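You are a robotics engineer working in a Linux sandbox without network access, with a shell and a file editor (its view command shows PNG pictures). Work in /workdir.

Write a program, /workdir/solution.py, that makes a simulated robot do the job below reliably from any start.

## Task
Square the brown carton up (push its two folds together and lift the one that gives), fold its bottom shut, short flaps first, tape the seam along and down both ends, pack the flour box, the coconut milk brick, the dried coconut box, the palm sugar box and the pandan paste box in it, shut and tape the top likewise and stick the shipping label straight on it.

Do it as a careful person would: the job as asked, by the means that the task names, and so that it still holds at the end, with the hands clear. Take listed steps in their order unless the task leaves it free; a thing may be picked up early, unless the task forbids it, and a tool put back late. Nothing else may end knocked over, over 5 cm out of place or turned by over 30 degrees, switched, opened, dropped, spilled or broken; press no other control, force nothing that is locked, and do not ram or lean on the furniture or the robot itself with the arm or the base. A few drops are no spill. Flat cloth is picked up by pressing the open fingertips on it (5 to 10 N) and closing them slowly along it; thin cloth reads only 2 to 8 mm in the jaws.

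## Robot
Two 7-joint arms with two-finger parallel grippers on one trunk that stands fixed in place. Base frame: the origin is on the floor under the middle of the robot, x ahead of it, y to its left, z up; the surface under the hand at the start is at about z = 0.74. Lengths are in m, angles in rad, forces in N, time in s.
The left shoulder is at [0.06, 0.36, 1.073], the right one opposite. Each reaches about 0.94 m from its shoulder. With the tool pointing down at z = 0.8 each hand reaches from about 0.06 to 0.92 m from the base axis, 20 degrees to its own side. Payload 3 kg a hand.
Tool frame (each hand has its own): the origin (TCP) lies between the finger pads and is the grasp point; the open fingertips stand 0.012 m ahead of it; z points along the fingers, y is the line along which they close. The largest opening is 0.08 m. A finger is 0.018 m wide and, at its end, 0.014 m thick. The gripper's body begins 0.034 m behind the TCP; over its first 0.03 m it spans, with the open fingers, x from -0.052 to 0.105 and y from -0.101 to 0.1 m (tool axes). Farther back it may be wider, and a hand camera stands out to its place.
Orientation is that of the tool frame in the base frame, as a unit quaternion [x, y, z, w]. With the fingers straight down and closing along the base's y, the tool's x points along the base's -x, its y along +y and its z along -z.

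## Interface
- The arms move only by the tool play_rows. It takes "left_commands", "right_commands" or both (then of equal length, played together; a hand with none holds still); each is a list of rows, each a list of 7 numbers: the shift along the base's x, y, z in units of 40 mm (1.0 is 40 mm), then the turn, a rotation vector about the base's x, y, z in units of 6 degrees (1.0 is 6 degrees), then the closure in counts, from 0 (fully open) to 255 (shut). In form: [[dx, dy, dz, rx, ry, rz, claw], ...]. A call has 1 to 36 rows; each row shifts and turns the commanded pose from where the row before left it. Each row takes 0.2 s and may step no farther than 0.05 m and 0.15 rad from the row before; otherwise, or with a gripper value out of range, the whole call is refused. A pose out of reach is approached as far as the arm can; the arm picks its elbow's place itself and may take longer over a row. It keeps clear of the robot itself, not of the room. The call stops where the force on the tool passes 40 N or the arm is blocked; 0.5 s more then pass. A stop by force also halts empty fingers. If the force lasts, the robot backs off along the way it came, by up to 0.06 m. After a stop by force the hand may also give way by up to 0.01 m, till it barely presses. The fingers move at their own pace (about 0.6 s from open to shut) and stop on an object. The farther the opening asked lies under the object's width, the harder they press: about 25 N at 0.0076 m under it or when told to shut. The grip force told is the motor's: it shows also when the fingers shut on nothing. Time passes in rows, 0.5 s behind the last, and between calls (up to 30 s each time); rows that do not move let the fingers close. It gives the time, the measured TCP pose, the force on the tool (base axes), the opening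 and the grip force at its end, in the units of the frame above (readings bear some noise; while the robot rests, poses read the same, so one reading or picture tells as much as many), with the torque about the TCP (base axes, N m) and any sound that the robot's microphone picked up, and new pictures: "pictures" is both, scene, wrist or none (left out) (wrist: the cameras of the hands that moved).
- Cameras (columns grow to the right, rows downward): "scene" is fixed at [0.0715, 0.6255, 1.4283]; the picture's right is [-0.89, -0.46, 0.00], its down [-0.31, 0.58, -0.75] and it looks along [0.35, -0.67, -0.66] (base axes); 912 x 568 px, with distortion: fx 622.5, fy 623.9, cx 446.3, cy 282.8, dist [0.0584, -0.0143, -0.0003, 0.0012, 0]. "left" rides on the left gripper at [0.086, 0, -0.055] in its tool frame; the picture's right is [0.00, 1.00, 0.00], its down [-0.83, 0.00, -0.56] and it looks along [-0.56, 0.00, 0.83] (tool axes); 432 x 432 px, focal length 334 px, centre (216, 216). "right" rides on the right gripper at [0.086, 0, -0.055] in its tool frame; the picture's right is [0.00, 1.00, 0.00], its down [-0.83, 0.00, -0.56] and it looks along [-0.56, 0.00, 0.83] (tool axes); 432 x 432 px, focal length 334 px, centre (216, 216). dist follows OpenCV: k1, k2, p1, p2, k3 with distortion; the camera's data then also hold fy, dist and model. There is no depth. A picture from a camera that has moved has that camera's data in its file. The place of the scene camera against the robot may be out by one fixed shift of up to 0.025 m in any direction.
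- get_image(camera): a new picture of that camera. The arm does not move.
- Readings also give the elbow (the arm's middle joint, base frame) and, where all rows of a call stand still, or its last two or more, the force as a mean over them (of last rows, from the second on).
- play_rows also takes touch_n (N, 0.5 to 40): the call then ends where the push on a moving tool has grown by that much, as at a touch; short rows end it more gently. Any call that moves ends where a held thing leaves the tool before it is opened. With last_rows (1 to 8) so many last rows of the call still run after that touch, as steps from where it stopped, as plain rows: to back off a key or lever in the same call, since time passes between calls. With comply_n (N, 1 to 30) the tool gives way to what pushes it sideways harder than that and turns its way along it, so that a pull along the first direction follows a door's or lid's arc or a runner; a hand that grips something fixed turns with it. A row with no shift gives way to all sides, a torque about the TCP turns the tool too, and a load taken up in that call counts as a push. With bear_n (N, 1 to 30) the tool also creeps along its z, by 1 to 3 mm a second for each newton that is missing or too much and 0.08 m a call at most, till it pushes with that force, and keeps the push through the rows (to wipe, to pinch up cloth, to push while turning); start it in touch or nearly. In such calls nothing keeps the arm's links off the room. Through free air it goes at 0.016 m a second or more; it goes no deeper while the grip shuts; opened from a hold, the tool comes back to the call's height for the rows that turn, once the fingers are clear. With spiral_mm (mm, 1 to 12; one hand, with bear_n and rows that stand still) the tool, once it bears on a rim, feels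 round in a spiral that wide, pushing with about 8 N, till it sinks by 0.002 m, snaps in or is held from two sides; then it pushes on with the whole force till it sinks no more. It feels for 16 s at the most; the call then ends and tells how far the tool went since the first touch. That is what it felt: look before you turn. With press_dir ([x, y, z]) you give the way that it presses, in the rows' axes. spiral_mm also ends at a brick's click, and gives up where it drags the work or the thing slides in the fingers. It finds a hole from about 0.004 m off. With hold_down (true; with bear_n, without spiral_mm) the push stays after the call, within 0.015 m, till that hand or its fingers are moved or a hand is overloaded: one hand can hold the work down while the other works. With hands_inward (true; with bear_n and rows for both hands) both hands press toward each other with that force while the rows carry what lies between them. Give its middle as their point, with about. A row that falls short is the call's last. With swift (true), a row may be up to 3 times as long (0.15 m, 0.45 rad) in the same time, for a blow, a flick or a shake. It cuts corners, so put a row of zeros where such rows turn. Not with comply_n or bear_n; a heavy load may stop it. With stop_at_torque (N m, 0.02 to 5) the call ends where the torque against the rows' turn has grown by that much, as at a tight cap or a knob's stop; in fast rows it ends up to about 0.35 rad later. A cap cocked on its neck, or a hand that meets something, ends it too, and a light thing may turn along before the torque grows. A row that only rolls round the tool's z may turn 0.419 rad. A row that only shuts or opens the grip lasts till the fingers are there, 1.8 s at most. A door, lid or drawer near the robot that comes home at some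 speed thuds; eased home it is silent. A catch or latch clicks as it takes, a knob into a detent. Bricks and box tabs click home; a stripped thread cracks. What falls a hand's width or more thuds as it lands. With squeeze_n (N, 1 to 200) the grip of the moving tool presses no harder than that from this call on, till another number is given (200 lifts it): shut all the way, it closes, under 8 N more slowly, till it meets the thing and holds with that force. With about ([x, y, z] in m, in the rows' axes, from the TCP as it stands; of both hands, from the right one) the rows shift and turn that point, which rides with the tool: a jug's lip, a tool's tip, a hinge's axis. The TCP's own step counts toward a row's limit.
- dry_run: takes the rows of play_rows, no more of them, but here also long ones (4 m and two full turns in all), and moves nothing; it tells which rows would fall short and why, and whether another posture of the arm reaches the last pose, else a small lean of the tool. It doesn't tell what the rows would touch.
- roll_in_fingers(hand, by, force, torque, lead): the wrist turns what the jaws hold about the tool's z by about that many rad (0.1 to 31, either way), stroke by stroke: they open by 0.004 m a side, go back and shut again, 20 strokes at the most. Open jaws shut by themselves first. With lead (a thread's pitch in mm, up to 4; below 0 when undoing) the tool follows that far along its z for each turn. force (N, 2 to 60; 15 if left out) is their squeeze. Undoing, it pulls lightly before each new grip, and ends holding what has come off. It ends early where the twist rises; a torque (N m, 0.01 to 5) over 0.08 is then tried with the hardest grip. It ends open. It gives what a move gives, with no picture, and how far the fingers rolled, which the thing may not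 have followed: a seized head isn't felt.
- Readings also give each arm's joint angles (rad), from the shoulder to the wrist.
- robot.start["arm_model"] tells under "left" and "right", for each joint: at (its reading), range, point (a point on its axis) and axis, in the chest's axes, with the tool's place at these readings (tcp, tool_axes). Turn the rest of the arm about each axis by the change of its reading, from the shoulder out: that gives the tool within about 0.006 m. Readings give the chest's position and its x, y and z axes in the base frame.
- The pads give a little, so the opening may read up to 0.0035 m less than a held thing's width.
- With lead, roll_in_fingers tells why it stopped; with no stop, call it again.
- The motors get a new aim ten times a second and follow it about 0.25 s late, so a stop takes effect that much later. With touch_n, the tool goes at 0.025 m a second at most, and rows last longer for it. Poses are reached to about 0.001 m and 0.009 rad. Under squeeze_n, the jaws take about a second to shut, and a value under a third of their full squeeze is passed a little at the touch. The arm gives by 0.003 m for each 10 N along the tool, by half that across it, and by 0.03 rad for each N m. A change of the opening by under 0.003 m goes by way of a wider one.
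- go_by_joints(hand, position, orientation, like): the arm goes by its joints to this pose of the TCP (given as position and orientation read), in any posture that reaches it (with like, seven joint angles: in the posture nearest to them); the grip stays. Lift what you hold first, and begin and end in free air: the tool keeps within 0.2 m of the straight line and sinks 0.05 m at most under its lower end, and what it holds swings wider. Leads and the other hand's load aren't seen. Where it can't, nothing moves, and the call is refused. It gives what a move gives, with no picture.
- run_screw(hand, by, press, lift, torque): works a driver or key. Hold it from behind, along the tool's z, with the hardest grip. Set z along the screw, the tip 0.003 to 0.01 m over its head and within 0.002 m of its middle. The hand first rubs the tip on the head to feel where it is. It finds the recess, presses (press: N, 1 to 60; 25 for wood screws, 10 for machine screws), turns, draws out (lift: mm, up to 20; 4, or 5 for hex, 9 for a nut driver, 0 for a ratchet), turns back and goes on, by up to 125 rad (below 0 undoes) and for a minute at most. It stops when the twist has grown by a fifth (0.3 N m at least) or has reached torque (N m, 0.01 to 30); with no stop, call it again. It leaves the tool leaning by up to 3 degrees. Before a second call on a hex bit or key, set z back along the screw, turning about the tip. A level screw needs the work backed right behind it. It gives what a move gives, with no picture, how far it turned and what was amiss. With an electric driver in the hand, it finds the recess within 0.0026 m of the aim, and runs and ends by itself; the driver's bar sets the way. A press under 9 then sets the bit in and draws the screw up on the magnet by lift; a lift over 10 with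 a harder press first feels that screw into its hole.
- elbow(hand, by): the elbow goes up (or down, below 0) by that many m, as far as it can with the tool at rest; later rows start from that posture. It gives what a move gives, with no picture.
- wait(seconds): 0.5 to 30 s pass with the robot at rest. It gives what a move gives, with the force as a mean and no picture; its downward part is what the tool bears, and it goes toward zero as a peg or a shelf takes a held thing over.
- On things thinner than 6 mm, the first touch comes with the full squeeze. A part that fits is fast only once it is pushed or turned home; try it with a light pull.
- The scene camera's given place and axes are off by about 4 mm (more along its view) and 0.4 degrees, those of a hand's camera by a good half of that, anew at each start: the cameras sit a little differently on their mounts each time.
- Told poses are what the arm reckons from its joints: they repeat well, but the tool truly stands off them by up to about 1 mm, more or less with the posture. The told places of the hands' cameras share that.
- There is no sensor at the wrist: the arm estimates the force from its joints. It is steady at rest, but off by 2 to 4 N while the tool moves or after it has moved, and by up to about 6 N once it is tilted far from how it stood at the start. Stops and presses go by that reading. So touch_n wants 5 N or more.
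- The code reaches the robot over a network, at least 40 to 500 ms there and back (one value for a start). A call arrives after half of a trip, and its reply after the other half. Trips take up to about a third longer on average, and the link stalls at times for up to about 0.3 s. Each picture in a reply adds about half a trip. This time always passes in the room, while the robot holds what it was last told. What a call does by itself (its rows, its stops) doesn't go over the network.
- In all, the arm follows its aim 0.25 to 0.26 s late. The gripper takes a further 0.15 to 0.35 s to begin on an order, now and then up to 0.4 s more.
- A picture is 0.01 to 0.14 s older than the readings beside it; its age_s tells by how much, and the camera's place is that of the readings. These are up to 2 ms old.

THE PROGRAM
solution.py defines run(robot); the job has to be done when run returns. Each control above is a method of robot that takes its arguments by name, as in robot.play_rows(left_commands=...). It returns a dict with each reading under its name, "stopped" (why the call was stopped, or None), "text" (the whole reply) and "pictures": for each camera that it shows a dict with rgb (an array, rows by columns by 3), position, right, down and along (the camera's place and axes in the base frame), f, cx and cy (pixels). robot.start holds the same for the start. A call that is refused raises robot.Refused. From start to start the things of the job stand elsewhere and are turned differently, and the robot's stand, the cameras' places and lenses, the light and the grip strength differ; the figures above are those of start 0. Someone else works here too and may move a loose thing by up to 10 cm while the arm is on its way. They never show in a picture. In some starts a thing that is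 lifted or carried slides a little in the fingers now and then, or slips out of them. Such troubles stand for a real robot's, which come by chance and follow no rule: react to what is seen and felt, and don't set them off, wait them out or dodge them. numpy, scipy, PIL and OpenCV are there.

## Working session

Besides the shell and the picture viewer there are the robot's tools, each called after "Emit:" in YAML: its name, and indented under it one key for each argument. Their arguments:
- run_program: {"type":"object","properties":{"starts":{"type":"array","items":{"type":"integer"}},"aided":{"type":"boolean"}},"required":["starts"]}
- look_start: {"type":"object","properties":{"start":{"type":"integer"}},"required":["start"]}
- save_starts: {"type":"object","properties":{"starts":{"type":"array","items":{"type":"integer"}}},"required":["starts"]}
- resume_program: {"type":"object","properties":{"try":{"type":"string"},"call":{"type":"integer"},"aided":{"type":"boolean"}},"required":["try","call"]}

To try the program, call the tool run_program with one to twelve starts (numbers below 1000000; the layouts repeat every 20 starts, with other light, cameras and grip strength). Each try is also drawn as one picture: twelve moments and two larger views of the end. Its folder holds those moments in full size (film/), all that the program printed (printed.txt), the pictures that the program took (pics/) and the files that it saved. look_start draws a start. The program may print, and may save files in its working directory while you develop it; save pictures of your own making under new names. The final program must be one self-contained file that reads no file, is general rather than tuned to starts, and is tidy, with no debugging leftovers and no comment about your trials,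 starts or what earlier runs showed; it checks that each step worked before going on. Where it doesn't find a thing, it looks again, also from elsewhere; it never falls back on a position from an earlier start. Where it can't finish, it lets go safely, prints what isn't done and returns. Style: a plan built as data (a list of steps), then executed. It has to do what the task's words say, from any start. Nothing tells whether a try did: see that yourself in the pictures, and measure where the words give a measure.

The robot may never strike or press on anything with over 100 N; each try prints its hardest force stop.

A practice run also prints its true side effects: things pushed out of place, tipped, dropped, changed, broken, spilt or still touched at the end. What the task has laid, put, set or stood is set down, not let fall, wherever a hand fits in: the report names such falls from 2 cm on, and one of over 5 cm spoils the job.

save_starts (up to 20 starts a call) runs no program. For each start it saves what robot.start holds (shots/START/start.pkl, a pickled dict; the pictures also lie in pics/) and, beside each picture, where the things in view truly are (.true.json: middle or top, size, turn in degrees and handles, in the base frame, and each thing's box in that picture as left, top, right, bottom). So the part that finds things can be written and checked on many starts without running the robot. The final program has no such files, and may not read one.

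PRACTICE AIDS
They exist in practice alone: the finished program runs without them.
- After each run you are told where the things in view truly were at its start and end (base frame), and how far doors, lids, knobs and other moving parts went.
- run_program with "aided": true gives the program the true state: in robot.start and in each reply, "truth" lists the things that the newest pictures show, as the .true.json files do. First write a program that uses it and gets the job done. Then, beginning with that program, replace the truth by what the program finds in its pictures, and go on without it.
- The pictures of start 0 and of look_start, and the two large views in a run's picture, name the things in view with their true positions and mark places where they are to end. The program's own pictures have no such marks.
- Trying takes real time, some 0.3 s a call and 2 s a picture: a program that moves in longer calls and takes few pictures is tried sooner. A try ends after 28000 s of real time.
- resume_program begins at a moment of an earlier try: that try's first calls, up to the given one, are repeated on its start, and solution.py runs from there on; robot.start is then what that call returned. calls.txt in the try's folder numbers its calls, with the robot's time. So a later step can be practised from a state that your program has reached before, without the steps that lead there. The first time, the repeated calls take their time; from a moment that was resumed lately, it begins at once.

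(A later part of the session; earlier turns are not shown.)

```bash
cd /workdir; cat src/bench.py
```

```text
SIDES = (('left', -1), ('right', 1))
PARKED = {'left': A([0.40, 0.33, 1.08]), 'right': A([0.42, -0.42, 1.08])}
SHOULDER = {'left': A([0.06, 0.36, 1.073]), 'right': A([0.06, -0.36, 1.073])}
WRIST = 0.207                                 # the wrist behind the TCP
TIGHTEST, WIDEST = 0.31, 0.76                 # how near to its shoulder and how far from it a wrist gets with ease
EASY_POSTURE = (0, -0.4, 0, 2.5, 0, 1.0, 0)
HANDY = A([0.48, -0.10])                      # where both arms work on the carton with most ease
LEAST_SCORE = {'carton': 0.15, 'gun': 0.9, 'label': 0.8, 'pusher': 0.55, 'roller': 0.35, **dict.fromkeys(BOXES, 0.62)}
LEAFLET_SLOPE = 63


def require(condition, complaint):
    if not condition:
        raise Trouble(complaint)


def hand_hull(pose, opening):
    """Points on the outside of a hand at this pose."""
    points = [(x, y * (opening / 2 + out), z) for x in (-0.009, 0.009) for y in (-1, 1) for out, z in ((0, TIP), (0.014, TIP), (0.026, -0.025))]
    points += [(x * (0.032 if abs(y) < 0.06 else 0.02), y, z) for x in (-1, 1) for y in np.linspace(-0.102, 0.102, 9) for z in (-0.037, -0.11)]
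    points += [(-0.052, y, z) for y in (-0.018, 0.018) for z in (-0.05, -0.088)]
    points += [(x, y, z) for x in (0.08, 0.11) for y in (-0.013, 0.013) for z in (-0.055, -0.085)]
    points += [(x, y, -0.155) for x in (-0.028, 0.028) for y in (0.075, 0.105)]
    points += ring((0, 0, -0.15), 0.05, 8) + ring((0, 0, -0.21), 0.06, 8)
    return pose[0] + A(points) @ pose[1].T


def wrist_hull(h, pose):
    """Points on the underside of the wrist's housing, which lies toward the shoulder and stands out toward the other arm."""
    p, z, points = pose[0], pose[1][:, 2], []
    for swivel in (-20, 0, 20):
        inward = turn(z, swivel) @ tool(z, SHOULDER[h] - p)[:, 0]
        across = np.cross(inward, z) * np.sign(SHOULDER[h][1])
        points += [p - z * WRIST + inward * 0.088 + across * aside + (z * cd(a) + inward * sd(a)) * 0.06
                   for aside in (-0.05, 0, 0.045, 0.09, 0.13) for a in (-45, 0, 30, 60, 90)]
    return A(points)


def unfolded(h, p, R):
    """The pose, moved outward where the arm cannot fold as tightly as it would take."""
    wrist = p - R[:, 2] * WRIST - SHOULDER[h]
    needed = math.sqrt(max(TIGHTEST ** 2 - wrist[2] ** 2, 0))
    return p + A([*wrist[:2], 0]) * max(0, needed / np.linalg.norm(wrist[:2]) - 1), R


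def distance(points, place, middle, length, width, height):
    """How far each set of points keeps from a block that stands at place; below zero inside it."""
    beyond = np.abs((points - place[:3]) @ turn(UP, place[3]) - [*middle, 0]) - [length / 2, width / 2, height]
    return (np.linalg.norm(np.maximum(beyond, 0), axis=-1) + np.minimum(beyond.max(-1), 0)).min(-1)


def wrist_yaw(R):
    """How far a hand is turned about the vertical, counted through the middle of the wrist's range."""
    x, y, z, w = Rot.from_matrix(R @ DOWN.T).as_quat()
    return wrap(2 * math.degrees(math.atan2(z, w)) - 35) + 35


class Bench(Arms):
    """What is known of the things on the table, how to look at them and how to get about between them."""

    def __init__(self, robot):
        super().__init__(robot)
        self.offsets = {h: [] for h in HANDS}
        self.places, self.sizes = {}, dict(BOXES)     # a place is (x, y, z, yaw)
        self.front, self.back = 0.25, 0.67            # the table's edge and the leaflet's foot, until they are seen
        self.roll, self.rolled_from, self.shear, self.flaps = 0, 0, 2, [[0, 0], [0, 0]]
        self.held, self.holder, self.troubled = None, None, False
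        self.let_go_at = None                         # where the hand was when a box last left it
        self.packed = {}                              # for each box in the carton: from and to along its length, and the height of its top
        self.latest = None, None                      # when the carton was last measured, and the views of it

    def carton(self):
        """Its middle, the direction along it to the right and the direction across it, away from the robot."""
        x, y, _, yaw = self.places['carton']
        return A([x, y, TABLE + STAND[self.roll]]), heading(yaw), heading(yaw + 90)

    def carton_top(self):
        if self.roll == 0:
            return TABLE + 2 * BOARD + WIDTH * sd(self.shear)
        return TABLE + STAND[self.roll] + RIM + BOARD + FLAP * cd(self.flaps[self.roll > 0][1])

    def blocks(self, without=()):
        """The things in the way as (place, middle, length, width, height)."""
        parts = {'label': [((FEEDER_BEHIND, 0), *FEEDER), ((0, 0), *LABEL, FEEDER[2])],
                 'gun': [((0, 0), 0.13, 0.024, 0.042), (ROLL[:2], 0.105, 0.105, 0.058), ((0.21, -0.005), 0.08, 0.085, 0.058)],
                 'pusher': [((0, 0), 0.068, 0.058, 0.047), ((0, 0), 0.028, 0.028, 0.082)],
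                 'carton': [((0, 0), LENGTH + 2 * BOARD, WIDTH + 2 * BOARD, self.carton_top() - TABLE)],
                 **{name: [((0, 0), *size)] for name, size in self.sizes.items() if name not in self.packed}}
        return [(self.places[name], *part) for name in parts if name in self.places and name not in without for part in parts[name]]

    def room(self, points, blocks):
        """The least distance of each set of points from the blocks and the leaflet."""
        room = ((self.back - points[..., 0]) * sd(LEAFLET_SLOPE) + (points[..., 2] - TABLE) * cd(LEAFLET_SLOPE)).min(-1)
        for block in blocks:
            room = np.minimum(room, distance(points, *block))
        return room

    def room_by_carton(self, points, spots, yaw):
        """The same for the carton alone, as it would stand at each of these spots."""
        size = LENGTH + 2 * BOARD, WIDTH + 2 * BOARD, self.carton_top() - TABLE
        return A([distance(points, A([*spot[:2], TABLE, yaw]), (0, 0), *size) for spot in spots])

    def route(self, h, p, R, closure=None):
        """Waypoints to a pose through the free air over the carton and short of the shelf."""
        height = self.carton_top() + (0.08 if self.held else 0.055)

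        def climb(q, R):
            x = min(q[0], self.back - 0.07 + min(-0.05, 0.25 * R[0, 2]))
            steps = (q[0], q[1], max(q[2], 0.91)), (x, q[1], max(q[2], 0.98)), (x, q[1], max(q[2], height, 0.98))
            return [unfolded(h, A(step), R)[0] for step in steps]

        closure = self.c[h] if closure is None else closure
        if np.linalg.norm(p - self.p[h]) < 0.06 and angle_between(R, self.R[h]) < 45:
            return [(p, R, closure)] * 4
        up, down = climb(self.p[h], self.R[h]), climb(p, R)[::-1]
        midway = turn(UP, (wrist_yaw(self.R[h]) + wrist_yaw(R)) / 2) @ DOWN
        return [*((q, None) for q in up), ((up[-1] + down[0]) / 2, midway, closure), *((q, R) for q in down), (p, R)]

    def travel(self, closure=None, roughly=False, **poses):
        step, spin = (0.03, 0.1) if self.held else (0.048, 0.145)
        self.path(**{h: self.route(h, *pose, closure) for h, pose in poses.items()}, step=step, spin=spin, hold=1, roughly=roughly)

    def ease(self):
        """Untwists an arm whose joints have wandered toward their ends."""
        for h in HANDS:
            if not self.held and (np.abs(self.joints(h)[[0, 2, 4]]) > [1.7, 1.3, 1.6]).any():
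                self.travel(0, True, **{h: (PARKED[h], DOWN)})
                self.jump(h, PARKED[h], DOWN, EASY_POSTURE)
                note('   eased', h)  #dev

    def view(self, h):
        view = View(self.picture(h), self.offsets[h], self.width(h) > 0.079)
        snap(self, h, view)  #dev
        return view

    def look(self, **poses):
        self.travel(0, True, **poses)
        return [self.view(h) for h in poses]

    def shape(self, name):
        if name in BOXES:
            return box_shape(name, self.sizes[name])
        return carton_shape(self.roll, self.shear, self.flaps) if name == 'carton' else gun_shape() if name == 'gun' else label_shape()

    def overview(self, left, right):
        """Both cameras over the table, each given as (eye, x of the spot that it looks at)."""
        return self.look(**{h: view_pose(eye, [x, eye[1], TABLE]) for h, (eye, x) in (('left', left), ('right', right))})

    def search(self, names, aside=0., views=()):
        """Looks over the whole table for these things; aside moves the viewpoints."""
        x = self.front + 0.16
        views = [*views, *self.overview(([x + 0.02, 0.12 + aside, 1.15], x + 0.2), ([x - 0.02, -0.45 + aside, 1.18], x + 0.1))]
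        if len(views) < 4:
            views += self.overview(([x - 0.1, 0.22 + aside, 1.22], x + 0.06), ([x - 0.08, -0.16 + aside, 1.25], x + 0.1))
        for name in names:
            swing = 90 if name in BOXES else 70
            found = [fit([view], self.shape(name), [x + 0.07, view.eye[1], TABLE, 0], 0.26, swing, 0.009) for view in views]
            self.places[name], score = max(found, key=lambda f: f[1])
            self.places[name] = vouch(self, name, self.places[name], score, 0.02)  #dev

    def survey(self):
        """Finds the table's edge, the flat carton and everything that is needed."""
        for aside in (0, 0.06, -0.06):
            poses = {'left': view_pose([0.33, 0.20 + aside, 1.22], [0.52, 0.18 + aside, TABLE]),
                     'right': view_pose([0.33, -0.14 + aside, 1.25], [0.50, -0.12 + aside, TABLE])}
            self.path(**{h: [(*pose, 0)] for h, pose in poses.items()}, hold=2, roughly=True)
            views = [self.view(h) for h in HANDS]
            self.places['carton'], score = fit(views, self.shape('carton'), [0.48, -0.03, TABLE, -90], 0.17, 30, 0.008)
            self.places['carton'] = vouch(self, 'carton', self.places['carton'], score, 0.02)  #dev
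            if score > LEAST_SCORE['carton']:
                break
        require(score > LEAST_SCORE['carton'], 'the carton is not to be seen')
        x, y = self.places['carton'][:2]
        self.front = table_edge(views[:1], (x - 0.26, x - 0.08), (y + 0.16, 0.45), -1)
        self.back = table_edge(views[1:], (self.front + 0.39, self.front + 0.47), (-0.22, -0.02), 1)
        note('front', round(self.front, 3), 'back', round(self.back, 3))  #dev
        place, score = fit(views[:1], pusher_shape(), [x, y + 0.4, TABLE, -90], 0.2, 20, 0.007)
        vouch(self, 'wooden pusher', place, score, 0.01)  #dev
        if score > LEAST_SCORE['pusher']:
            self.places['pusher'] = place
        self.search([*BOXES, 'gun', 'label'], views=views)

    def find(self, name, close_view):
        """Looks at a thing from close by, following it until it is where the last look had it."""
        for attempt in range(6):
            expected = self.places[name]
            h, pose = close_view(expected)
            views = self.look(**{h: pose})
            place, score = fit(views, self.shape(name), expected, 0.12, 90 if name in BOXES else 45, 0.006)
            if name in BOXES and score < 0.9:
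                place, score = self.match_tipped(name, views, place, score)
            place = vouch(self, name, place, score, 0.005)  #dev
            if score < LEAST_SCORE[name]:
                self.search([name], (0, 0.07, -0.07)[attempt % 3])
                continue
            self.places[name] = place
            if np.linalg.norm(place[:2] - expected[:2]) < 0.025 and abs(wrap(place[3] - expected[3], 180)) < 25:
                return place
        raise Trouble(f'the {name} is not to be seen')

    def match_tipped(self, name, views, place, score):
        """The best match of a box that may have come to lie on another face."""
        length, width, height = BOXES[name]
        best = score + 0.1
        for size in {(length, width, height), (length, height, width), (width, height, length)} - {self.sizes[name]}:
            other, other_score = fit(views, box_shape(name, size), self.places[name], 0.12, 90, 0.006)
            note('      tipped?', size, round(other_score, 2))  #dev
            if other_score > best:
                place, score, best, self.sizes[name] = other, other_score, other_score, size
        return place, score

    def match_carton(self, views):
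        shape, expected = self.shape('carton'), self.places['carton']
        place, score = max(fit(views, shape, expected, 0.02, 6, 0.004), fit(views, shape, expected, 0.11, 25, 0.008), key=lambda f: f[1])
        place = vouch(self, 'carton', place, score, 0.003)  #dev
        require(score > LEAST_SCORE['carton'], 'the carton is not to be seen')
        self.places['carton'] = place
        return np.linalg.norm(place[:2] - expected[:2])

    def measure_carton(self, rolls=()):
        """Both hands look at the carton from over its ends; rolls: the faces that it may stand on, where that is in doubt."""
        if self.latest[0] == self.last['clock']:
            return self.latest[1]
        for _ in range(3):
            c, u, _ = self.carton()
            over = A([*c[:2], min(self.carton_top() + 0.245, 1.14)])
            views = self.look(**{h: (over + s * u * 0.135, tool(-UP, s * u)) for h, s in SIDES})
            if rolls:
                self.roll = max(rolls, key=lambda roll: fit(views, carton_shape(roll, 90, self.flaps), self.places['carton'], 0.11, 25, 0.008)[1])
            if self.match_carton(views) < 0.04:
                break
        self.latest = self.last['clock'], views
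        return views
```

```bash
cd /workdir; cat src/carton.py
```

```text
SQUARING_SHIFT = 0.085                        # the carton slides this far to the right as it rises, away from the boxes
RESTING = (65, 49)                            # where folded short and long flaps spring back to
FOLD_FORCE = 27                               # on the flat carton's folds, to make one of them give
CLAMP_OPENING, CLAMP_FORCE = 0.03, 12
# Holds of the carton: how far the hands are spun about its length at the start and at the end, and the spot that they press on.
ONTO_TOP, ONTO_SIDE, ONTO_BOTTOM = ((0, -90), (-0.014, 0.02)), ((-90, 0), (-0.022, 0.02)), ((-90, 0), (0.033, 0.06))
BOTTOM_UP, TOP_UP = ((-25, -25), (-0.014, 0)), ((-25, -25), (0.028, 0))


def left_stop(c, u, a):
    """The left hand as a stop behind the lower left fold, while the end walls stand at a degrees."""
    lean, high = np.interp(a, [85, 106], [8, 17]), np.interp(a, [80, 106], [0, 0.011])
    R, heel = tool(u * sd(lean) - UP * cd(lean), -u), A([-0.009, 0, TIP])
    body = [R @ ([-0.052, 0, z] - heel) for z in (-0.05, -0.088)]
    along = min(0, *((q[2] + high) * cd(a) / sd(a) - q @ u for q in body))
    return c + u * (along - LENGTH / 2 - 0.004) + UP * (high + 0.004) - R @ heel, R


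def vee(c, u, a, out=0., lift=0., gap=0.034):
    """The right hand with the upper right fold between its fingertips."""
    slope, mid = max(a / 2, 40), u * cd(a / 2) + UP * sd(a / 2)
    wall, axis = u * cd(a) + UP * sd(a), u * cd(slope) + UP * sd(slope)
    fold = c + u * LENGTH / 2 + UP * BOARD + wall * WIDTH + mid * BOARD / sd(a / 2)
    tips = fold - (u * cd(a - slope) + wall * cd(slope)) * gap / 2 / sd(a)
    return tips + axis * (TIP + out) + UP * lift, tool(-axis, np.cross(u, UP)), claw(gap)


def clamp(centre, yaw, roll, spin, grip, gap, lean=45):
    """Both hands against the end walls; grip: the spot on them, toward the top and toward the wall that was uppermost."""
    u = heading(yaw)
    at = centre + turn(u, roll) @ (heading(yaw + 90) * grip[0] + UP * grip[1])
    return {h: (at + s * u * (LENGTH / 2 + BOARD + 0.0143 + gap), turn(u, spin) @ tool(-s * u * sd(lean) - UP * cd(lean), s * u),
                claw(CLAMP_OPENING)) for h, s in SIDES}


def flap_push(rim, u, side, angle, clear=0.):
    """Shut fingers on a long flap (side -1 near, +1 far) that stands at this angle."""
    w = np.cross(UP, u) * side
    azimuth, lean = (np.interp(angle, [0, 60], [-78, -50]), 40) if side > 0 else (-70, 25)
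    ahead = turn(UP, azimuth) @ -w
    R = tool(ahead * sd(lean) - UP * cd(lean), -ahead)
    up, out = UP * cd(angle) - w * sd(angle), w * cd(angle) + UP * sd(angle)
    point = rim + w * WIDTH / 2 + u * side * 0.04 + up * np.interp(angle, [20, 70, 90], [0.072, 0.042, 0.034]) + out * (BOARD + clear)
    foremost = min(R @ A([x, y, 0]) @ out for x in (-0.008, 0.008) for y in (-0.014, 0.014))
    return point - R[:, 2] * TIP - out * foremost, R, 255


class Folder(Bench):
    """Squares, turns and folds the carton."""

    def both(self, poses, **options):
        return self.path(**{h: [pose[h] for pose in poses] for h in HANDS}, **options)

    def inward_force(self, u):
        return (self.force('right') - self.force('left')) @ u / 2

    def base(self):
        c, u, _ = self.carton()
        return A([*c[:2], TABLE]), u

    def measure_shear(self, angles, reach=0.02):
        """The right camera looks into the carton's open end to see how far its end walls have risen."""
        c, u = self.base()
        target = c + u * 0.07 + UP * 0.07
        views = self.look(right=view_pose(target + np.cross(u, UP) * 0.2 + UP * 0.27, target, -u))
        found = [(*fit(views, carton_shape(0, a), self.places['carton'], reach, 5, starts=1), a) for a in angles]
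        self.places['carton'], score, self.shear = max(found, key=lambda f: f[1] + 0.03 * (f[2] == 90))
        note('   shear', self.shear, ' '.join(f'{f[1]:.2f}' for f in found))  #dev
        self.places['carton'] = vouch(self, 'carton', self.places['carton'], score, 0.004)  #dev

    def push_folds_together(self):
        """Pushes the folds together, lifts the right one and swings the end walls past upright."""
        if self.troubled:
            self.measure_shear([2, *range(10, 80, 4)], 0.06)
            if self.shear > 20:
                return
        for _ in range(3):
            c, u = self.base()
            if self.match_carton(self.look(**{h: (c + u * (0.085 + s * 0.16) + UP * 0.25, tool(-UP, s * u)) for h, s in SIDES})) < 0.03:
                break
        c, u = self.base()
        z = u * sd(8) - UP * cd(8)
        beside = {'left': c - u * (LENGTH / 2 + 0.013) + UP * 0.003, 'right': c + u * (LENGTH / 2 + WIDTH + 0.015) + UP * 0.005}

        def hands(inward, up, clearing=0.):
            return {h: (beside[h] - s * u * inward - u * clearing * (s < 0) + UP * up - z * TIP, tool(z, s * u), 110) for h, s in SIDES}

        self.both([hands(0.02, 0.1), hands(0.02, 0.03)])
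        self.both([hands(0.02, 0.015), hands(0, 0.015, 0.008), hands(0, 0.012), hands(0, 0)], step=0.004, hold=1)
        show(self, 'beside')  #dev
        require(self.by('right', -u * 0.03, step=0.002, touch_n=7), 'the folds were not where they were seen')
        fold = self.p['right'] + self.R['right'] @ A([-0.009, 0, 0.006]) - u * 0.003
        show(self, 'touch')  #dev
        self.by('right', -u * 0.005, step=0.002)
        self.by('right', UP * 0.012, step=0.003)
        for _ in range(4):
            missing = FOLD_FORCE + 5 * self.troubled - self.inward_force(u)
            if missing < 2:
                break
            self.by('right', -u * min(missing * 0.0008, 0.012), step=0.002, hold=2)
        show(self, 'given')  #dev
        require(missing < FOLD_FORCE / 3, 'the folds are not between the hands')

        def swing(a, shift, most):
            lean = np.interp(a, [10, 60, 120], [-8, -5, 0])
            Ra = tool(-u * sd(lean) - UP * cd(lean), u)
            contact = A([-0.009, 0, np.interp(most, [75, 103], [0.006, -0.008])])
            at = fold + u * (shift + WIDTH * (cd(a) - cd(2))) + UP * WIDTH * (sd(a) - sd(2))
            return {'left': left_stop(c + u * shift, u, a), 'right': (at - Ra @ contact, Ra)}

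        self.both([swing(a, np.interp(a, [61, 91], [0, SQUARING_SHIFT]), a) for a in range(13, 107, 3)], hold=1)
        show(self, 'risen')  #dev
        self.wait(20)
        self.both([swing(a, SQUARING_SHIFT, 106) for a in range(103, 38, -3)])
        self.by('right', u * 0.03 + UP * 0.07)
        self.places['carton'] = self.places['carton'] + [*(u * SQUARING_SHIFT), 0]
        self.shear = 55
        self.measure_shear([2, 15, *range(30, 80, 4)])
        require(self.shear > 20, 'the carton has stayed flat')

    def set_square(self):
        """Takes the raised fold between the fingertips and bends the creases well past square, so that they stay."""
        c, u = self.base()

        def swing(start, end, lift, with_stop):
            angles = list(np.linspace(start, end, int(abs(end - start) / 3) + 2)[1:])
            while angles:
                try:
                    return self.path(right=[vee(c, u, a, 0, lift(a)) for a in angles],
                                     left=[left_stop(c, u, a) for a in angles] if with_stop else None)
                except Slipped:                       # the fold shifts between the fingertips, which do not grip it
                    angles = angles[1 + int(np.argmin([np.linalg.norm(vee(c, u, a)[0] - self.p['right']) for a in angles])):]

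        if self.troubled:
            self.measure_shear([*range(22, 86, 4), 90], 0.06)
            c, u = self.base()
        stop, R = left_stop(c, u, self.shear)
        if np.linalg.norm(self.p['left'] - stop) > 0.04:
            self.travel(110, left=(stop - u * 0.02 + UP * 0.05, R))
        self.path(left=[(stop, R)], right=[vee(c, u, self.shear, 0.1, 0.04), vee(c, u, self.shear, 0.05)], step=0.03)
        self.go('right', *vee(c, u, self.shear, 0.002), step=0.01)
        show(self, 'vee')  #dev
        swing(self.shear, 108, lambda a: np.interp(a, [96, 108], [0.002, 0]), True)
        show(self, '112')  #dev
        self.by('left', -u * 0.02 + UP * 0.03, step=0.01)
        self.path(left=[(self.p['left'] - u * 0.03 + UP * 0.12, None), (c - u * 0.18 + UP * 0.3 + [0.03, 0, 0], tool(-UP, -u))])
        swing(108, 133, lambda a: 0, False)
        show(self, '133')  #dev
        self.wait(30)
        swing(133, 82, lambda a: np.interp(a, [85, 105], [0.012, 0]), False)
        self.go('right', *vee(c, u, 82, 0.06, 0.012))
        self.measure_shear([*range(50, 86, 5), 90])
        require(self.shear >= 85, 'the carton does not stay square')
        self.shear = 90

    def free_spot(self, yaw, roll, hands, nearest, merit):
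        """The handiest spot for the carton that leaves room for it and for hands at these poses, given about the origin."""
        deep = WIDTH + 2 * BOARD if roll else 2 * (RIM + FLAP)
        footprint = A(spread(UP * (TABLE + 0.003), LENGTH + 2 * BOARD, deep))[::2] @ turn(UP, yaw).T
        points = np.vstack([footprint, *(hand_hull(pose, CLAMP_OPENING) for pose in hands)])
        nearest = max(nearest, self.front + 0.115)
        spots = A([(x, y, 0) for x in np.arange(nearest, max(nearest, self.front + 0.19) + 0.005, 0.01) for y in np.arange(-0.2, 0.06, 0.01)])
        room = self.room(spots[:, None] + points, self.blocks(['carton']))
        best = (2 * np.minimum(room, 0.012) + merit(spots) - 0.6 * np.sum((spots[:, :2] - HANDY) ** 2, axis=1)).argmax()
        note('   spot', f3(spots[best, :2] * 1000), 'room', round(room[best] * 1000))  #dev
        return spots[best]

    def move_carton(self, yaw, roll, hold, next_hold, nearest, merit=lambda spots: 0):
        """Clamps the carton between the hands, lifts it, turns it to this yaw and roll and sets it down on a free spot."""
        spins, grip = hold
        turning = spins[0] != spins[1]
        self.measure_carton({self.roll, self.rolled_from, roll} if self.troubled and turning else ())
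        if turning and self.roll == roll:
            return
        start, from_yaw, from_roll = self.carton()[0], self.places['carton'][3], self.roll
        end = UP * (TABLE + STAND[roll] + 0.0005)
        hands = [*clamp(end, yaw, roll, spins[1], grip, 0.014).values(), *clamp(end, yaw, roll, next_hold[0][0], next_hold[1], 0.014).values()]
        end = end + self.free_spot(yaw, roll, hands, nearest, merit)
        if not turning and np.linalg.norm(end - start) < 0.012 and abs(yaw - from_yaw) < 3:
            return
        high = TABLE + 0.185 if turning else start[2] + 0.047

        def at(k, z, gap, spun=1., lean=45):
            centre, spin = A([*(start + (end - start) * k)[:2], z]), np.interp(k, [0, 1], spins) * spun
            return clamp(centre, from_yaw + (yaw - from_yaw) * k, from_roll + (roll - from_roll) * k, spin, grip, gap, lean)

        def way_in(k, z):
            """Upright hands come down beside the carton and lean only then, under the shelf."""
            return [at(k, z + 0.16, 0.05, 0, 0), at(k, z + 0.05, 0.04, 0, 15), at(k, z + 0.04, 0.03, 0.3), at(k, z + 0.025, 0.018), at(k, z, 0.012)]

        self.both(way_in(0, start[2]))
        gap = -0.003
        for _ in range(4):
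            self.both([at(0, start[2], gap)], step=0.004, hold=3)
            missing = CLAMP_FORCE - self.inward_force(heading(from_yaw))
            if missing < 2:
                break
            gap -= min(missing * 0.0003, 0.002)
        show(self, f'clamp {gap*1000:.1f}')  #dev
        require(missing < CLAMP_FORCE / 2, 'the carton is not between the hands')
        self.both([at(0, high, gap)], step=0.02)
        self.both([at(k, high, gap) for k in np.linspace(0, 1, 19)[1:]] + [at(1, end[2] + 0.025, gap)], step=0.02)
        show(self, 'turned')  #dev
        self.rolled_from, self.roll, self.places['carton'] = from_roll, roll, A([*end[:2], TABLE, yaw])
        self.both([at(1, end[2], gap)], step=0.004, hold=2, touch_n=12)
        show(self, 'down')  #dev
        self.path(**{h: [(self.p[h] + s * heading(yaw) * 0.01, None)] for h, s in SIDES}, step=0.002)
        self.both(way_in(1, end[2])[-2::-1], step=0.03)

    def check_flaps(self, pair):
        """Sees whether the short (0) or the long (1) flaps have stayed folded."""
        angles, scores = self.flaps[self.roll > 0], {}
        angles[pair] = RESTING[pair]
        views = self.measure_carton()
        for angles[pair] in (0, RESTING[pair] - 10, RESTING[pair], RESTING[pair] + 10):
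            scores[angles[pair]] = fit(views, self.shape('carton'), self.places['carton'], 0.004, 0, 0.002, 1)[1]
        note('   flaps', {k: round(v, 2) for k, v in scores.items()})  #dev
        angles[pair] = max(scores, key=scores.get)
        require(angles[pair] > 0, 'the flaps have not stayed folded')

    def fold_short_flaps(self, beyond):
        """Both hands fold the short flaps in from the ends, that many degrees past level, and hold them till they set."""
        self.measure_carton()
        c, u, _ = self.carton()

        def hands(inward, height, slope):
            poses = {}
            for h, s in SIDES:
                R = tool(-s * u * cd(slope) - UP * sd(slope), -UP)
                poses[h] = c + s * u * (LENGTH / 2 - inward) + UP * (SHORT_RIM + height) - R @ A([0.009, 0, TIP]), R, claw(0.03)
            return poses

        self.both([hands(-0.07, 0.13, 35), hands(-0.04, 0.07, 25), hands(-0.02, 0.05, 25)])
        self.both([hands(0.012, 0.046, 25), hands(0.028, 0.032, 25), hands(0.028, BOARD, 25)], step=0.006)
        self.both([hands(0.028 * cd(a) + BOARD * sd(a), BOARD * cd(a) - 0.028 * sd(a), max(25, a + 3)) for a in (beyond / 2, beyond)], step=0.003)
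        show(self, 'tucked')  #dev
        self.wait(15)
        self.both([hands(0.025, 0.01, 30), hands(0, 0.06, 25)], step=0.01)
        self.both([hands(-0.06, 0.14, 40)])
        self.check_flaps(0)

    def fold_long_flaps(self):
        """The left hand holds both short flaps down until the far flap lies on them, then folds the near one."""
        self.measure_carton()
        c, u, far = self.carton()
        rim = c + UP * RIM
        hold = rim - far * 0.05 + UP * (TIP - 0.004)
        fold = [(a, 0.) for a in range(0, 91, 10)] + [(90, -0.002)]

        def push(side, angle, clear=0.):
            return flap_push(rim, u, side, angle, clear)

        self.path(right=[(push(1, 0, 0.04)[0] + UP * 0.07 + u * 0.12, turn(UP, 60) @ DOWN, 255)],
                  left=[(hold + far * 0.015 + UP * 0.14, tool(-UP, -far), 0)], squeeze_n=200)
        self.go('left', hold + far * 0.015 + UP * 0.045, step=0.02)
        self.path(left=[(hold + far * 0.012 + UP * 0.028, None), (hold + far * 0.003 + UP * 0.015, None), (hold, None)], step=0.008, hold=1)
        show(self, 'straddle')  #dev
        self.path(right=[(None, push(1, 0)[1]), push(1, 0, 0.04), push(1, 0, 0.015)])
        self.path(right=[push(1, *w) for w in fold], step=0.008, hold=1)
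        show(self, 'far shut')  #dev
        self.path(left=[(hold + far * 0.008 + UP * up - u * aside, None) for up, aside in ((0.02, 0), (0.06, 0), (0.11, 0.035))], step=0.02, roughly=True)
        self.path(left=[(push(-1, 0, 0.04)[0] + UP * 0.07, *push(-1, 0)[1:]), push(-1, 0, 0.015)])
        self.path(left=[push(-1, *w) for w in fold], step=0.008, hold=1)
        show(self, 'near shut')  #dev
        self.wait(20)
        self.path(**{h: [push(s, a) for a in (75, 60, 45, 35)] + [(push(s, 35, 0.03)[0] + UP * 0.06 + s * u * 0.1, None)] for h, s in SIDES}, step=0.015)
        self.check_flaps(1)
```

```bash
cd /workdir; cat src/tape.py src/plan.py
```

```text
TAIL = 0.057                                  # how far the roller runs down each end
RIPS = {'first end': 3, 'seam': 9, 'last end': 3}     # how often the tape is heard, at least, when it sticks
TAPING_YAW, TAPING_Y = -49, -0.12             # any farther left, the right wrist would meet the left shoulder
EMPTY_DRIFT = -0.004                          # the empty carton swings this far aside as the roller presses on its last end
GUN_GRIP = A([0.031, 0, 0.002])
TAKING_PITCH, CARRYING_PITCH = 20, 45         # the gun tips in the fingers until its handle rests against the hand
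GUN_WAY = A([0.58, -0.5, 1.2]), tool(heading(17) - UP, [0, -1, 0])


def gun_axes(tilt, travel):
    """The gun with its head down, leading the handle by tilt degrees."""
    x, y = travel * sd(tilt) - UP * cd(tilt), -travel * cd(tilt) - UP * sd(tilt)
    return np.column_stack([x, y, np.cross(x, y)])


def gun_grasp(pitch):
    return tool([sd(pitch), 0, -cd(pitch)], [-1, 0, 0])


def on_handle(place, pitch, up=0.):
    G = turn(UP, place[3])
    pose = A([*place[:2], TABLE + GUN_LEVEL + up]) + G @ GUN_GRIP, G @ gun_grasp(pitch)
    return unfolded('right', *pose) if up else pose


def over_handle(place):
    """High over the handle, but no nearer to the shoulder than the arm can fold."""
    p, R = on_handle(place, 30, 0.28)
    return A([max(p[0], 0.53), min(p[1], -0.47), p[2]]), R


class Taper(Folder):
    """Works the tape gun with the right hand."""

    gun_home = None                           # where the gun belongs while it is out

    def swing_for_gun(self, hold, nearest):
        """Sets the carton at the slant at which the right arm reaches both ends with the gun."""
        hand = np.vstack([hand_hull(on_handle(self.places['gun'], pitch), 0.06) for pitch in (0, TAKING_PITCH)])

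        def merit(spots):
            return np.minimum(self.room_by_carton(hand, spots, TAPING_YAW), 0.012) - 0.2 * np.maximum(0, spots[:, 1] - TAPING_Y)

        self.move_carton(TAPING_YAW, self.roll, hold, hold, nearest, merit)

    def take_gun(self):
        def close_view(place):
            p, R = on_handle(place, 0, 0.15)
            return 'right', (p + heading(place[3]) * 0.015, R)

        place = self.find('gun', close_view)
        self.path(right=[(*on_handle(place, TAKING_PITCH, 0.09), claw(0.055)), on_handle(place, TAKING_PITCH, 0.03)])
        require(not self.go('right', *on_handle(place, TAKING_PITCH), step=0.005, touch_n=15), 'something is in the way of the handle')
        self.grip('right', 255, squeeze_n=14)
        show(self, 'gun gripped')  #dev
        require(0.016 < self.width('right') < 0.027, 'the fingers have missed the handle')
        self.held, self.holder = 'gun', 'right'
        if self.gun_home is None:
            self.gun_home = place
        self.go('right', *on_handle(place + [*heading(place[3]) * 0.01, 0], TAKING_PITCH, 0.095), step=0.008, hold=2, roughly=True)
        self.grip('right', 255, squeeze_n=200)
        self.path(right=[on_handle(place, TAKING_PITCH, 0.15), over_handle(place), GUN_WAY], step=0.03)
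        require(0.016 < self.width('right') < 0.027, 'the gun is not in the fingers')

    def put_gun_back(self):
        if self.held != 'gun':
            self.take_gun()
        home = self.gun_home
        self.path(right=[over_handle(home), on_handle(home, TAKING_PITCH, 0.15), on_handle(home, TAKING_PITCH, 0.1)], step=0.03, roughly=True)
        self.go('right', *on_handle(home, TAKING_PITCH, 0.075), step=0.008, roughly=True)
        self.go('right', *on_handle(home, TAKING_PITCH, 0.001), step=0.005, squeeze_n=14, touch_n=15)
        show(self, 'gun down')  #dev
        self.held, self.gun_home, self.places['gun'] = None, None, home
        self.grip('right', claw(0.05))
        self.path(right=[unfolded('right', self.p['right'] + UP * 0.06, self.R['right']), on_handle(home, 0, 0.15)], step=0.02, squeeze_n=200, roughly=True)

    def press_down(self, p, R, least, most):
        """The left hand presses the carton down, its fingertips as near to p as a force between these two brings them."""
        p, free = p - R[:, 2] * TIP, self.force('left')[2]
        self.go('left', p + UP * 0.002, R, step=0.008, hold=2)
        for _ in range(5):
            force = self.force('left')[2] - free
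            deeper = np.clip(self.pos('left')[2] - p[2] + 0.0008, (least - force) * 0.0004, (most - force) * 0.0004)
            if deeper < 0.0008:
                break
            self.by('left', -UP * min(deeper, 0.005), step=0.002, hold=2)
        show(self, f'held {force:.0f}', ['left'])  #dev
        require(force > least / 2, 'the carton is not under the left hand')

    def roller_offset(self, w):
        """How far along w the left camera sees the roller from where it would be if the gun lay as usual in the fingers."""
        roller = self.pos('right') + self.rot('right') @ gun_grasp(CARRYING_PITCH).T @ (ROLLER - GUN_GRIP)
        offsets = np.arange(-0.04, 0.04, 0.001)
        scores = likeness([self.view('left')], roller_shape(), A([*roller, bearing(w) - 90]), np.outer(offsets, w), [0], 1)[0]
        vouch_gun(self, GUN_GRIP, gun_grasp(45)); note('   roller', round(offsets[scores.argmax()] * 1000), round(scores.max(), 2))  #dev
        require(scores.max() > LEAST_SCORE['roller'], 'the roller is not to be seen')
        return offsets[scores.argmax()]

    def run_tape(self):
        """Runs the tape up one end, along the seam and down the other end, and cuts it."""
        c, u, w = self.carton()
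        top, t = c + UP * (RIM + BOARD), -u
        end, ride, lift = LENGTH / 2 + BOARD + ROLLER_RADIUS, ROLLER_RADIUS - 0.002, [0.]
        rips, pitch = dict.fromkeys(RIPS, 0), CARRYING_PITCH

        def pose(along, up, tilt, aside=0.):
            G = gun_axes(tilt, t)
            return top + t * along + UP * up + w * aside + G @ (GUN_GRIP - ROLLER), G @ gun_grasp(pitch)

        def roll(*spots, stretch=None, step=0.005):
            """Moves the roller through these spots; the sound of the tape tells how much of a stretch has stuck."""
            self.sounds = ''
            self.path(right=[pose(*spot) for spot in spots], step=step, spin=0.05, hold=3)
            if stretch:
                rips[stretch] += self.sounds.count('rip')
            _heard[0] = ''; show(self, spots[-1]); note('         ', f3([(self.force('right') - free) @ v for v in (t, w, UP)], 1), 'shift', f3([0, lift[0] * 1000], 1), f"w{self.width('right')*1000:.1f}"); fl(self)  #dev

        def bear(along, tilt, newtons, tries=1):
            """Rolls on along the seam and corrects the height by the force."""
            for _ in range(tries):
                roll((along, ride + lift[0], tilt), stretch='seam')
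                missing = newtons - self.force('right')[2] + free[2]
                if abs(missing) < 1.5:
                    return
                lift[0] -= np.clip(missing * 0.0004, -0.003, 0.003)
                require(lift[0] > -0.016, 'the roller does not meet the carton')

        def wall(side, tilt, heights, stretch, aside=0.):
            """Rolls over an end wall, and over it again, harder and then to either side, where the tape has not stuck."""
            for squeeze, shift in ((0.011, 0), (0.014, 0), (0.014, -0.009), (0.015, 0.009)):
                afresh = [(side * end, heights[1], tilt, aside), (side * end, heights[0], tilt, aside + shift)] if shift else []
                roll(*afresh, *((side * (end - squeeze), up, tilt, aside + shift) for up in heights), stretch=stretch, step=0.004)
                if rips[stretch] >= RIPS[stretch]:
                    break
            return squeeze, aside + shift

        straddling, steadying = tool(-UP, t), tool(-heading(80) * sd(35) - UP * cd(35), heading(80))
        away = A([c[0] + 0.05, c[1] + 0.42, 1.08]), steadying, 255
        self.path(right=[pose(-end - 0.03, 0.03, 45)], left=[(top + t * 0.08 + UP * 0.2, straddling, 0)], hold=2)
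        pitch += math.degrees(self.roller_offset(w) / (ROLLER - GUN_GRIP)[0])
        self.go('left', top + t * 0.08 + UP * 0.1, squeeze_n=200, hold=2)
        self.press_down(top + t * 0.08, straddling, 18, 28)
        self.path(right=[pose(-end - 0.015, 0, 45), pose(-end - 0.01, -TAIL, 45)], step=0.02, hold=3)
        free = self.force('right')
        wall(-1, 45, (-TAIL, -0.012), 'first end')
        require(rips['first end'] > 0, 'the tape does not catch')
        roll((-end - 0.002, -0.004, 45), (-end - 0.002, 0.012, 30), (-end + 0.008, 0.018, 18), (-0.112, 0.018, 10), step=0.004)
        bear(-0.11, 10, 9, 4)
        bear(-0.05, 10, 9)
        self.flaps[self.roll > 0] = [90, 90]
        self.path(left=[(self.p['left'] + UP * 0.1, None), away], step=0.03)
        course = [(-0.11, 10), (-0.05, 10), (0, -5), (0.06, -15), (0.09, -20), (0.113, -25)]
        for along, tilt in course[2:]:
            bear(along, tilt, 9)
        if rips['seam'] < RIPS['seam']:
            for along, tilt in course[::-1] + course:
                bear(along, tilt, 11)
        for steep in (-73, -69, -65, -61):
            corner = (0.117, 0.018, -28), (end, 0.016, -50), (end + 0.008, 0.006, steep)
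            if self.reaches(right=[pose(*spot) for spot in (*corner, (end + 0.008, -0.014, steep), (end - 0.012, -TAIL, steep))]):
                break
        roll(*corner)
        spot = top + w * 0.045 - t * 0.055
        self.go('left', spot + UP * 0.05 + w * 0.02, hold=2)
        self.press_down(spot, steadying, 17, 22)
        drift = 0 if self.packed else EMPTY_DRIFT
        roll((end + 0.008, -0.014, steep, drift))
        squeeze, drift = wall(1, steep, (-0.014, -TAIL), 'last end', drift)
        for tilt in (-54, -47, -41, -36, -31):
            roll((end - squeeze + 0.005, -TAIL, tilt, drift))
            if 'snap' in self.sounds:
                break
        self.path(right=[pose(end + 0.04, -TAIL, tilt), pose(end + 0.03, 0.04, tilt)], step=0.015, roughly=True)
        note('   unrolled', rips); show(self, 'off')  #dev
        self.path(left=[(spot + UP * 0.06 + w * 0.02, None), away], step=0.03)
        self.path(right=[pose(0, 0.05, 0), GUN_WAY])
        show(self, 'way')  #dev

    def taped(self):
        """Looks whether tape lies along the seam and down both ends: it is warmer in colour than the card, or it shines."""
        views = self.measure_carton()
        c, u, w = self.carton()
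        top = c + UP * (RIM + BOARD)

        def contrast(view, colour, points):
            on, beside = (view.read(view.colours[colour], np.outer(aside, w), A(points)) for aside in ((-0.008, 0, 0.008), (-0.05, -0.04, 0.04, 0.05)))
            return on.mean(0) - np.median(beside, axis=0)

        ends = [contrast(view, 'warmth', [top + s * u * (LENGTH / 2 + BOARD) - UP * down for down in (0.012, 0.03, 0.046)])
                for view, (_, s) in zip(views, SIDES)]
        seam = np.max([contrast(view, colour, [top + u * along for along in np.linspace(-0.105, 0.105, 11)])
                       for view in views for colour in ('warmth', 'light')], axis=0)
        note('   taped', f3(ends[0] * 100), '|', f3(seam * 100), '|', f3(ends[1] * 100))  #dev
        return np.min(ends) > 0.2 and np.sum(seam < 0.15) < 2

    def tape(self):
        if self.held:
            self.put_gun_back()
        if not (self.troubled and self.flaps[self.roll > 0][1] == 90 and self.taped()):
            self.measure_carton()
            self.take_gun()
            self.run_tape()
        if self.gun_home is not None:
            self.put_gun_back()
        require(self.taped(), 'the tape has not stuck all along')


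PLAN = [
    ('find everything', 'survey', ()),
    ('push the folds together', 'push_folds_together', ()),
    ('set the carton square', 'set_square', ()),
    ('turn it bottom up', 'move_carton', (-90, -90, ONTO_TOP, BOTTOM_UP, 0.40)),
    ('fold the short bottom flaps', 'fold_short_flaps', (30,)),
    ('fold the long bottom flaps', 'fold_long_flaps', ()),
    ('swing it round for the gun', 'swing_for_gun', (BOTTOM_UP, 0.41)),
    ('tape the bottom', 'tape', ()),
    ('swing it back', 'move_carton', (-90, -90, BOTTOM_UP, ONTO_SIDE, 0.40)),
    ('turn it on its side', 'move_carton', (-90, 0, ONTO_SIDE, ONTO_BOTTOM, 0.40)),
    ('turn it top up', 'move_carton', (-90, 90, ONTO_BOTTOM, TOP_UP, 0.44)),
    ('set it clear of the boxes', 'make_room', ('flour box',)),
    ('pack the flour box', 'pack', ('flour box', 14, True)),
    ('pack the coconut milk brick', 'pack', ('coconut milk brick', 12, True)),
    ('pack the dried coconut box', 'pack', ('dried coconut box', 12, False)),
    ('pack the palm sugar box', 'pack', ('palm sugar box', 12, True)),
    ('pack the pandan paste box', 'pack', ('pandan paste box', 6, False)),
    ('set it within easy reach', 'move_carton', (-90, 90, TOP_UP, TOP_UP, 0.44)),
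    ('fold the short top flaps', 'fold_short_flaps', (26,)),
    ('fold the long top flaps', 'fold_long_flaps', ()),
    ('swing it round for the gun', 'swing_for_gun', (TOP_UP, 0.43)),
    ('tape the top', 'tape', ()),
    ('stick the label on', 'stick_label', ()),
    ('take the hands away', 'park', ()),
]
ATTEMPTS = 4


def run(robot):
    worker = Labeller(robot)
    first = restore(worker)  #dev
    for number, (title, skill, arguments) in enumerate(PLAN):
        if number < first or number > LAST: continue  #dev
        begin(worker, number, title)  #dev
        for attempt in range(ATTEMPTS):
            worker.troubled = attempt > 0
            try:
                worker.ease()
                getattr(worker, skill)(*arguments)
                break
            except (Trouble, robot.Refused) as trouble:
                failed(worker, trouble)  #dev
                print(f'{title}: {trouble}'.split(';')[0])
                worker.recover(isinstance(trouble, Slipped))
        else:
            return  #dev
            print('Not done: ' + '; '.join(step[0] for step in PLAN[number:]))
            return
    begin(worker, 99, 'end')  #dev
```

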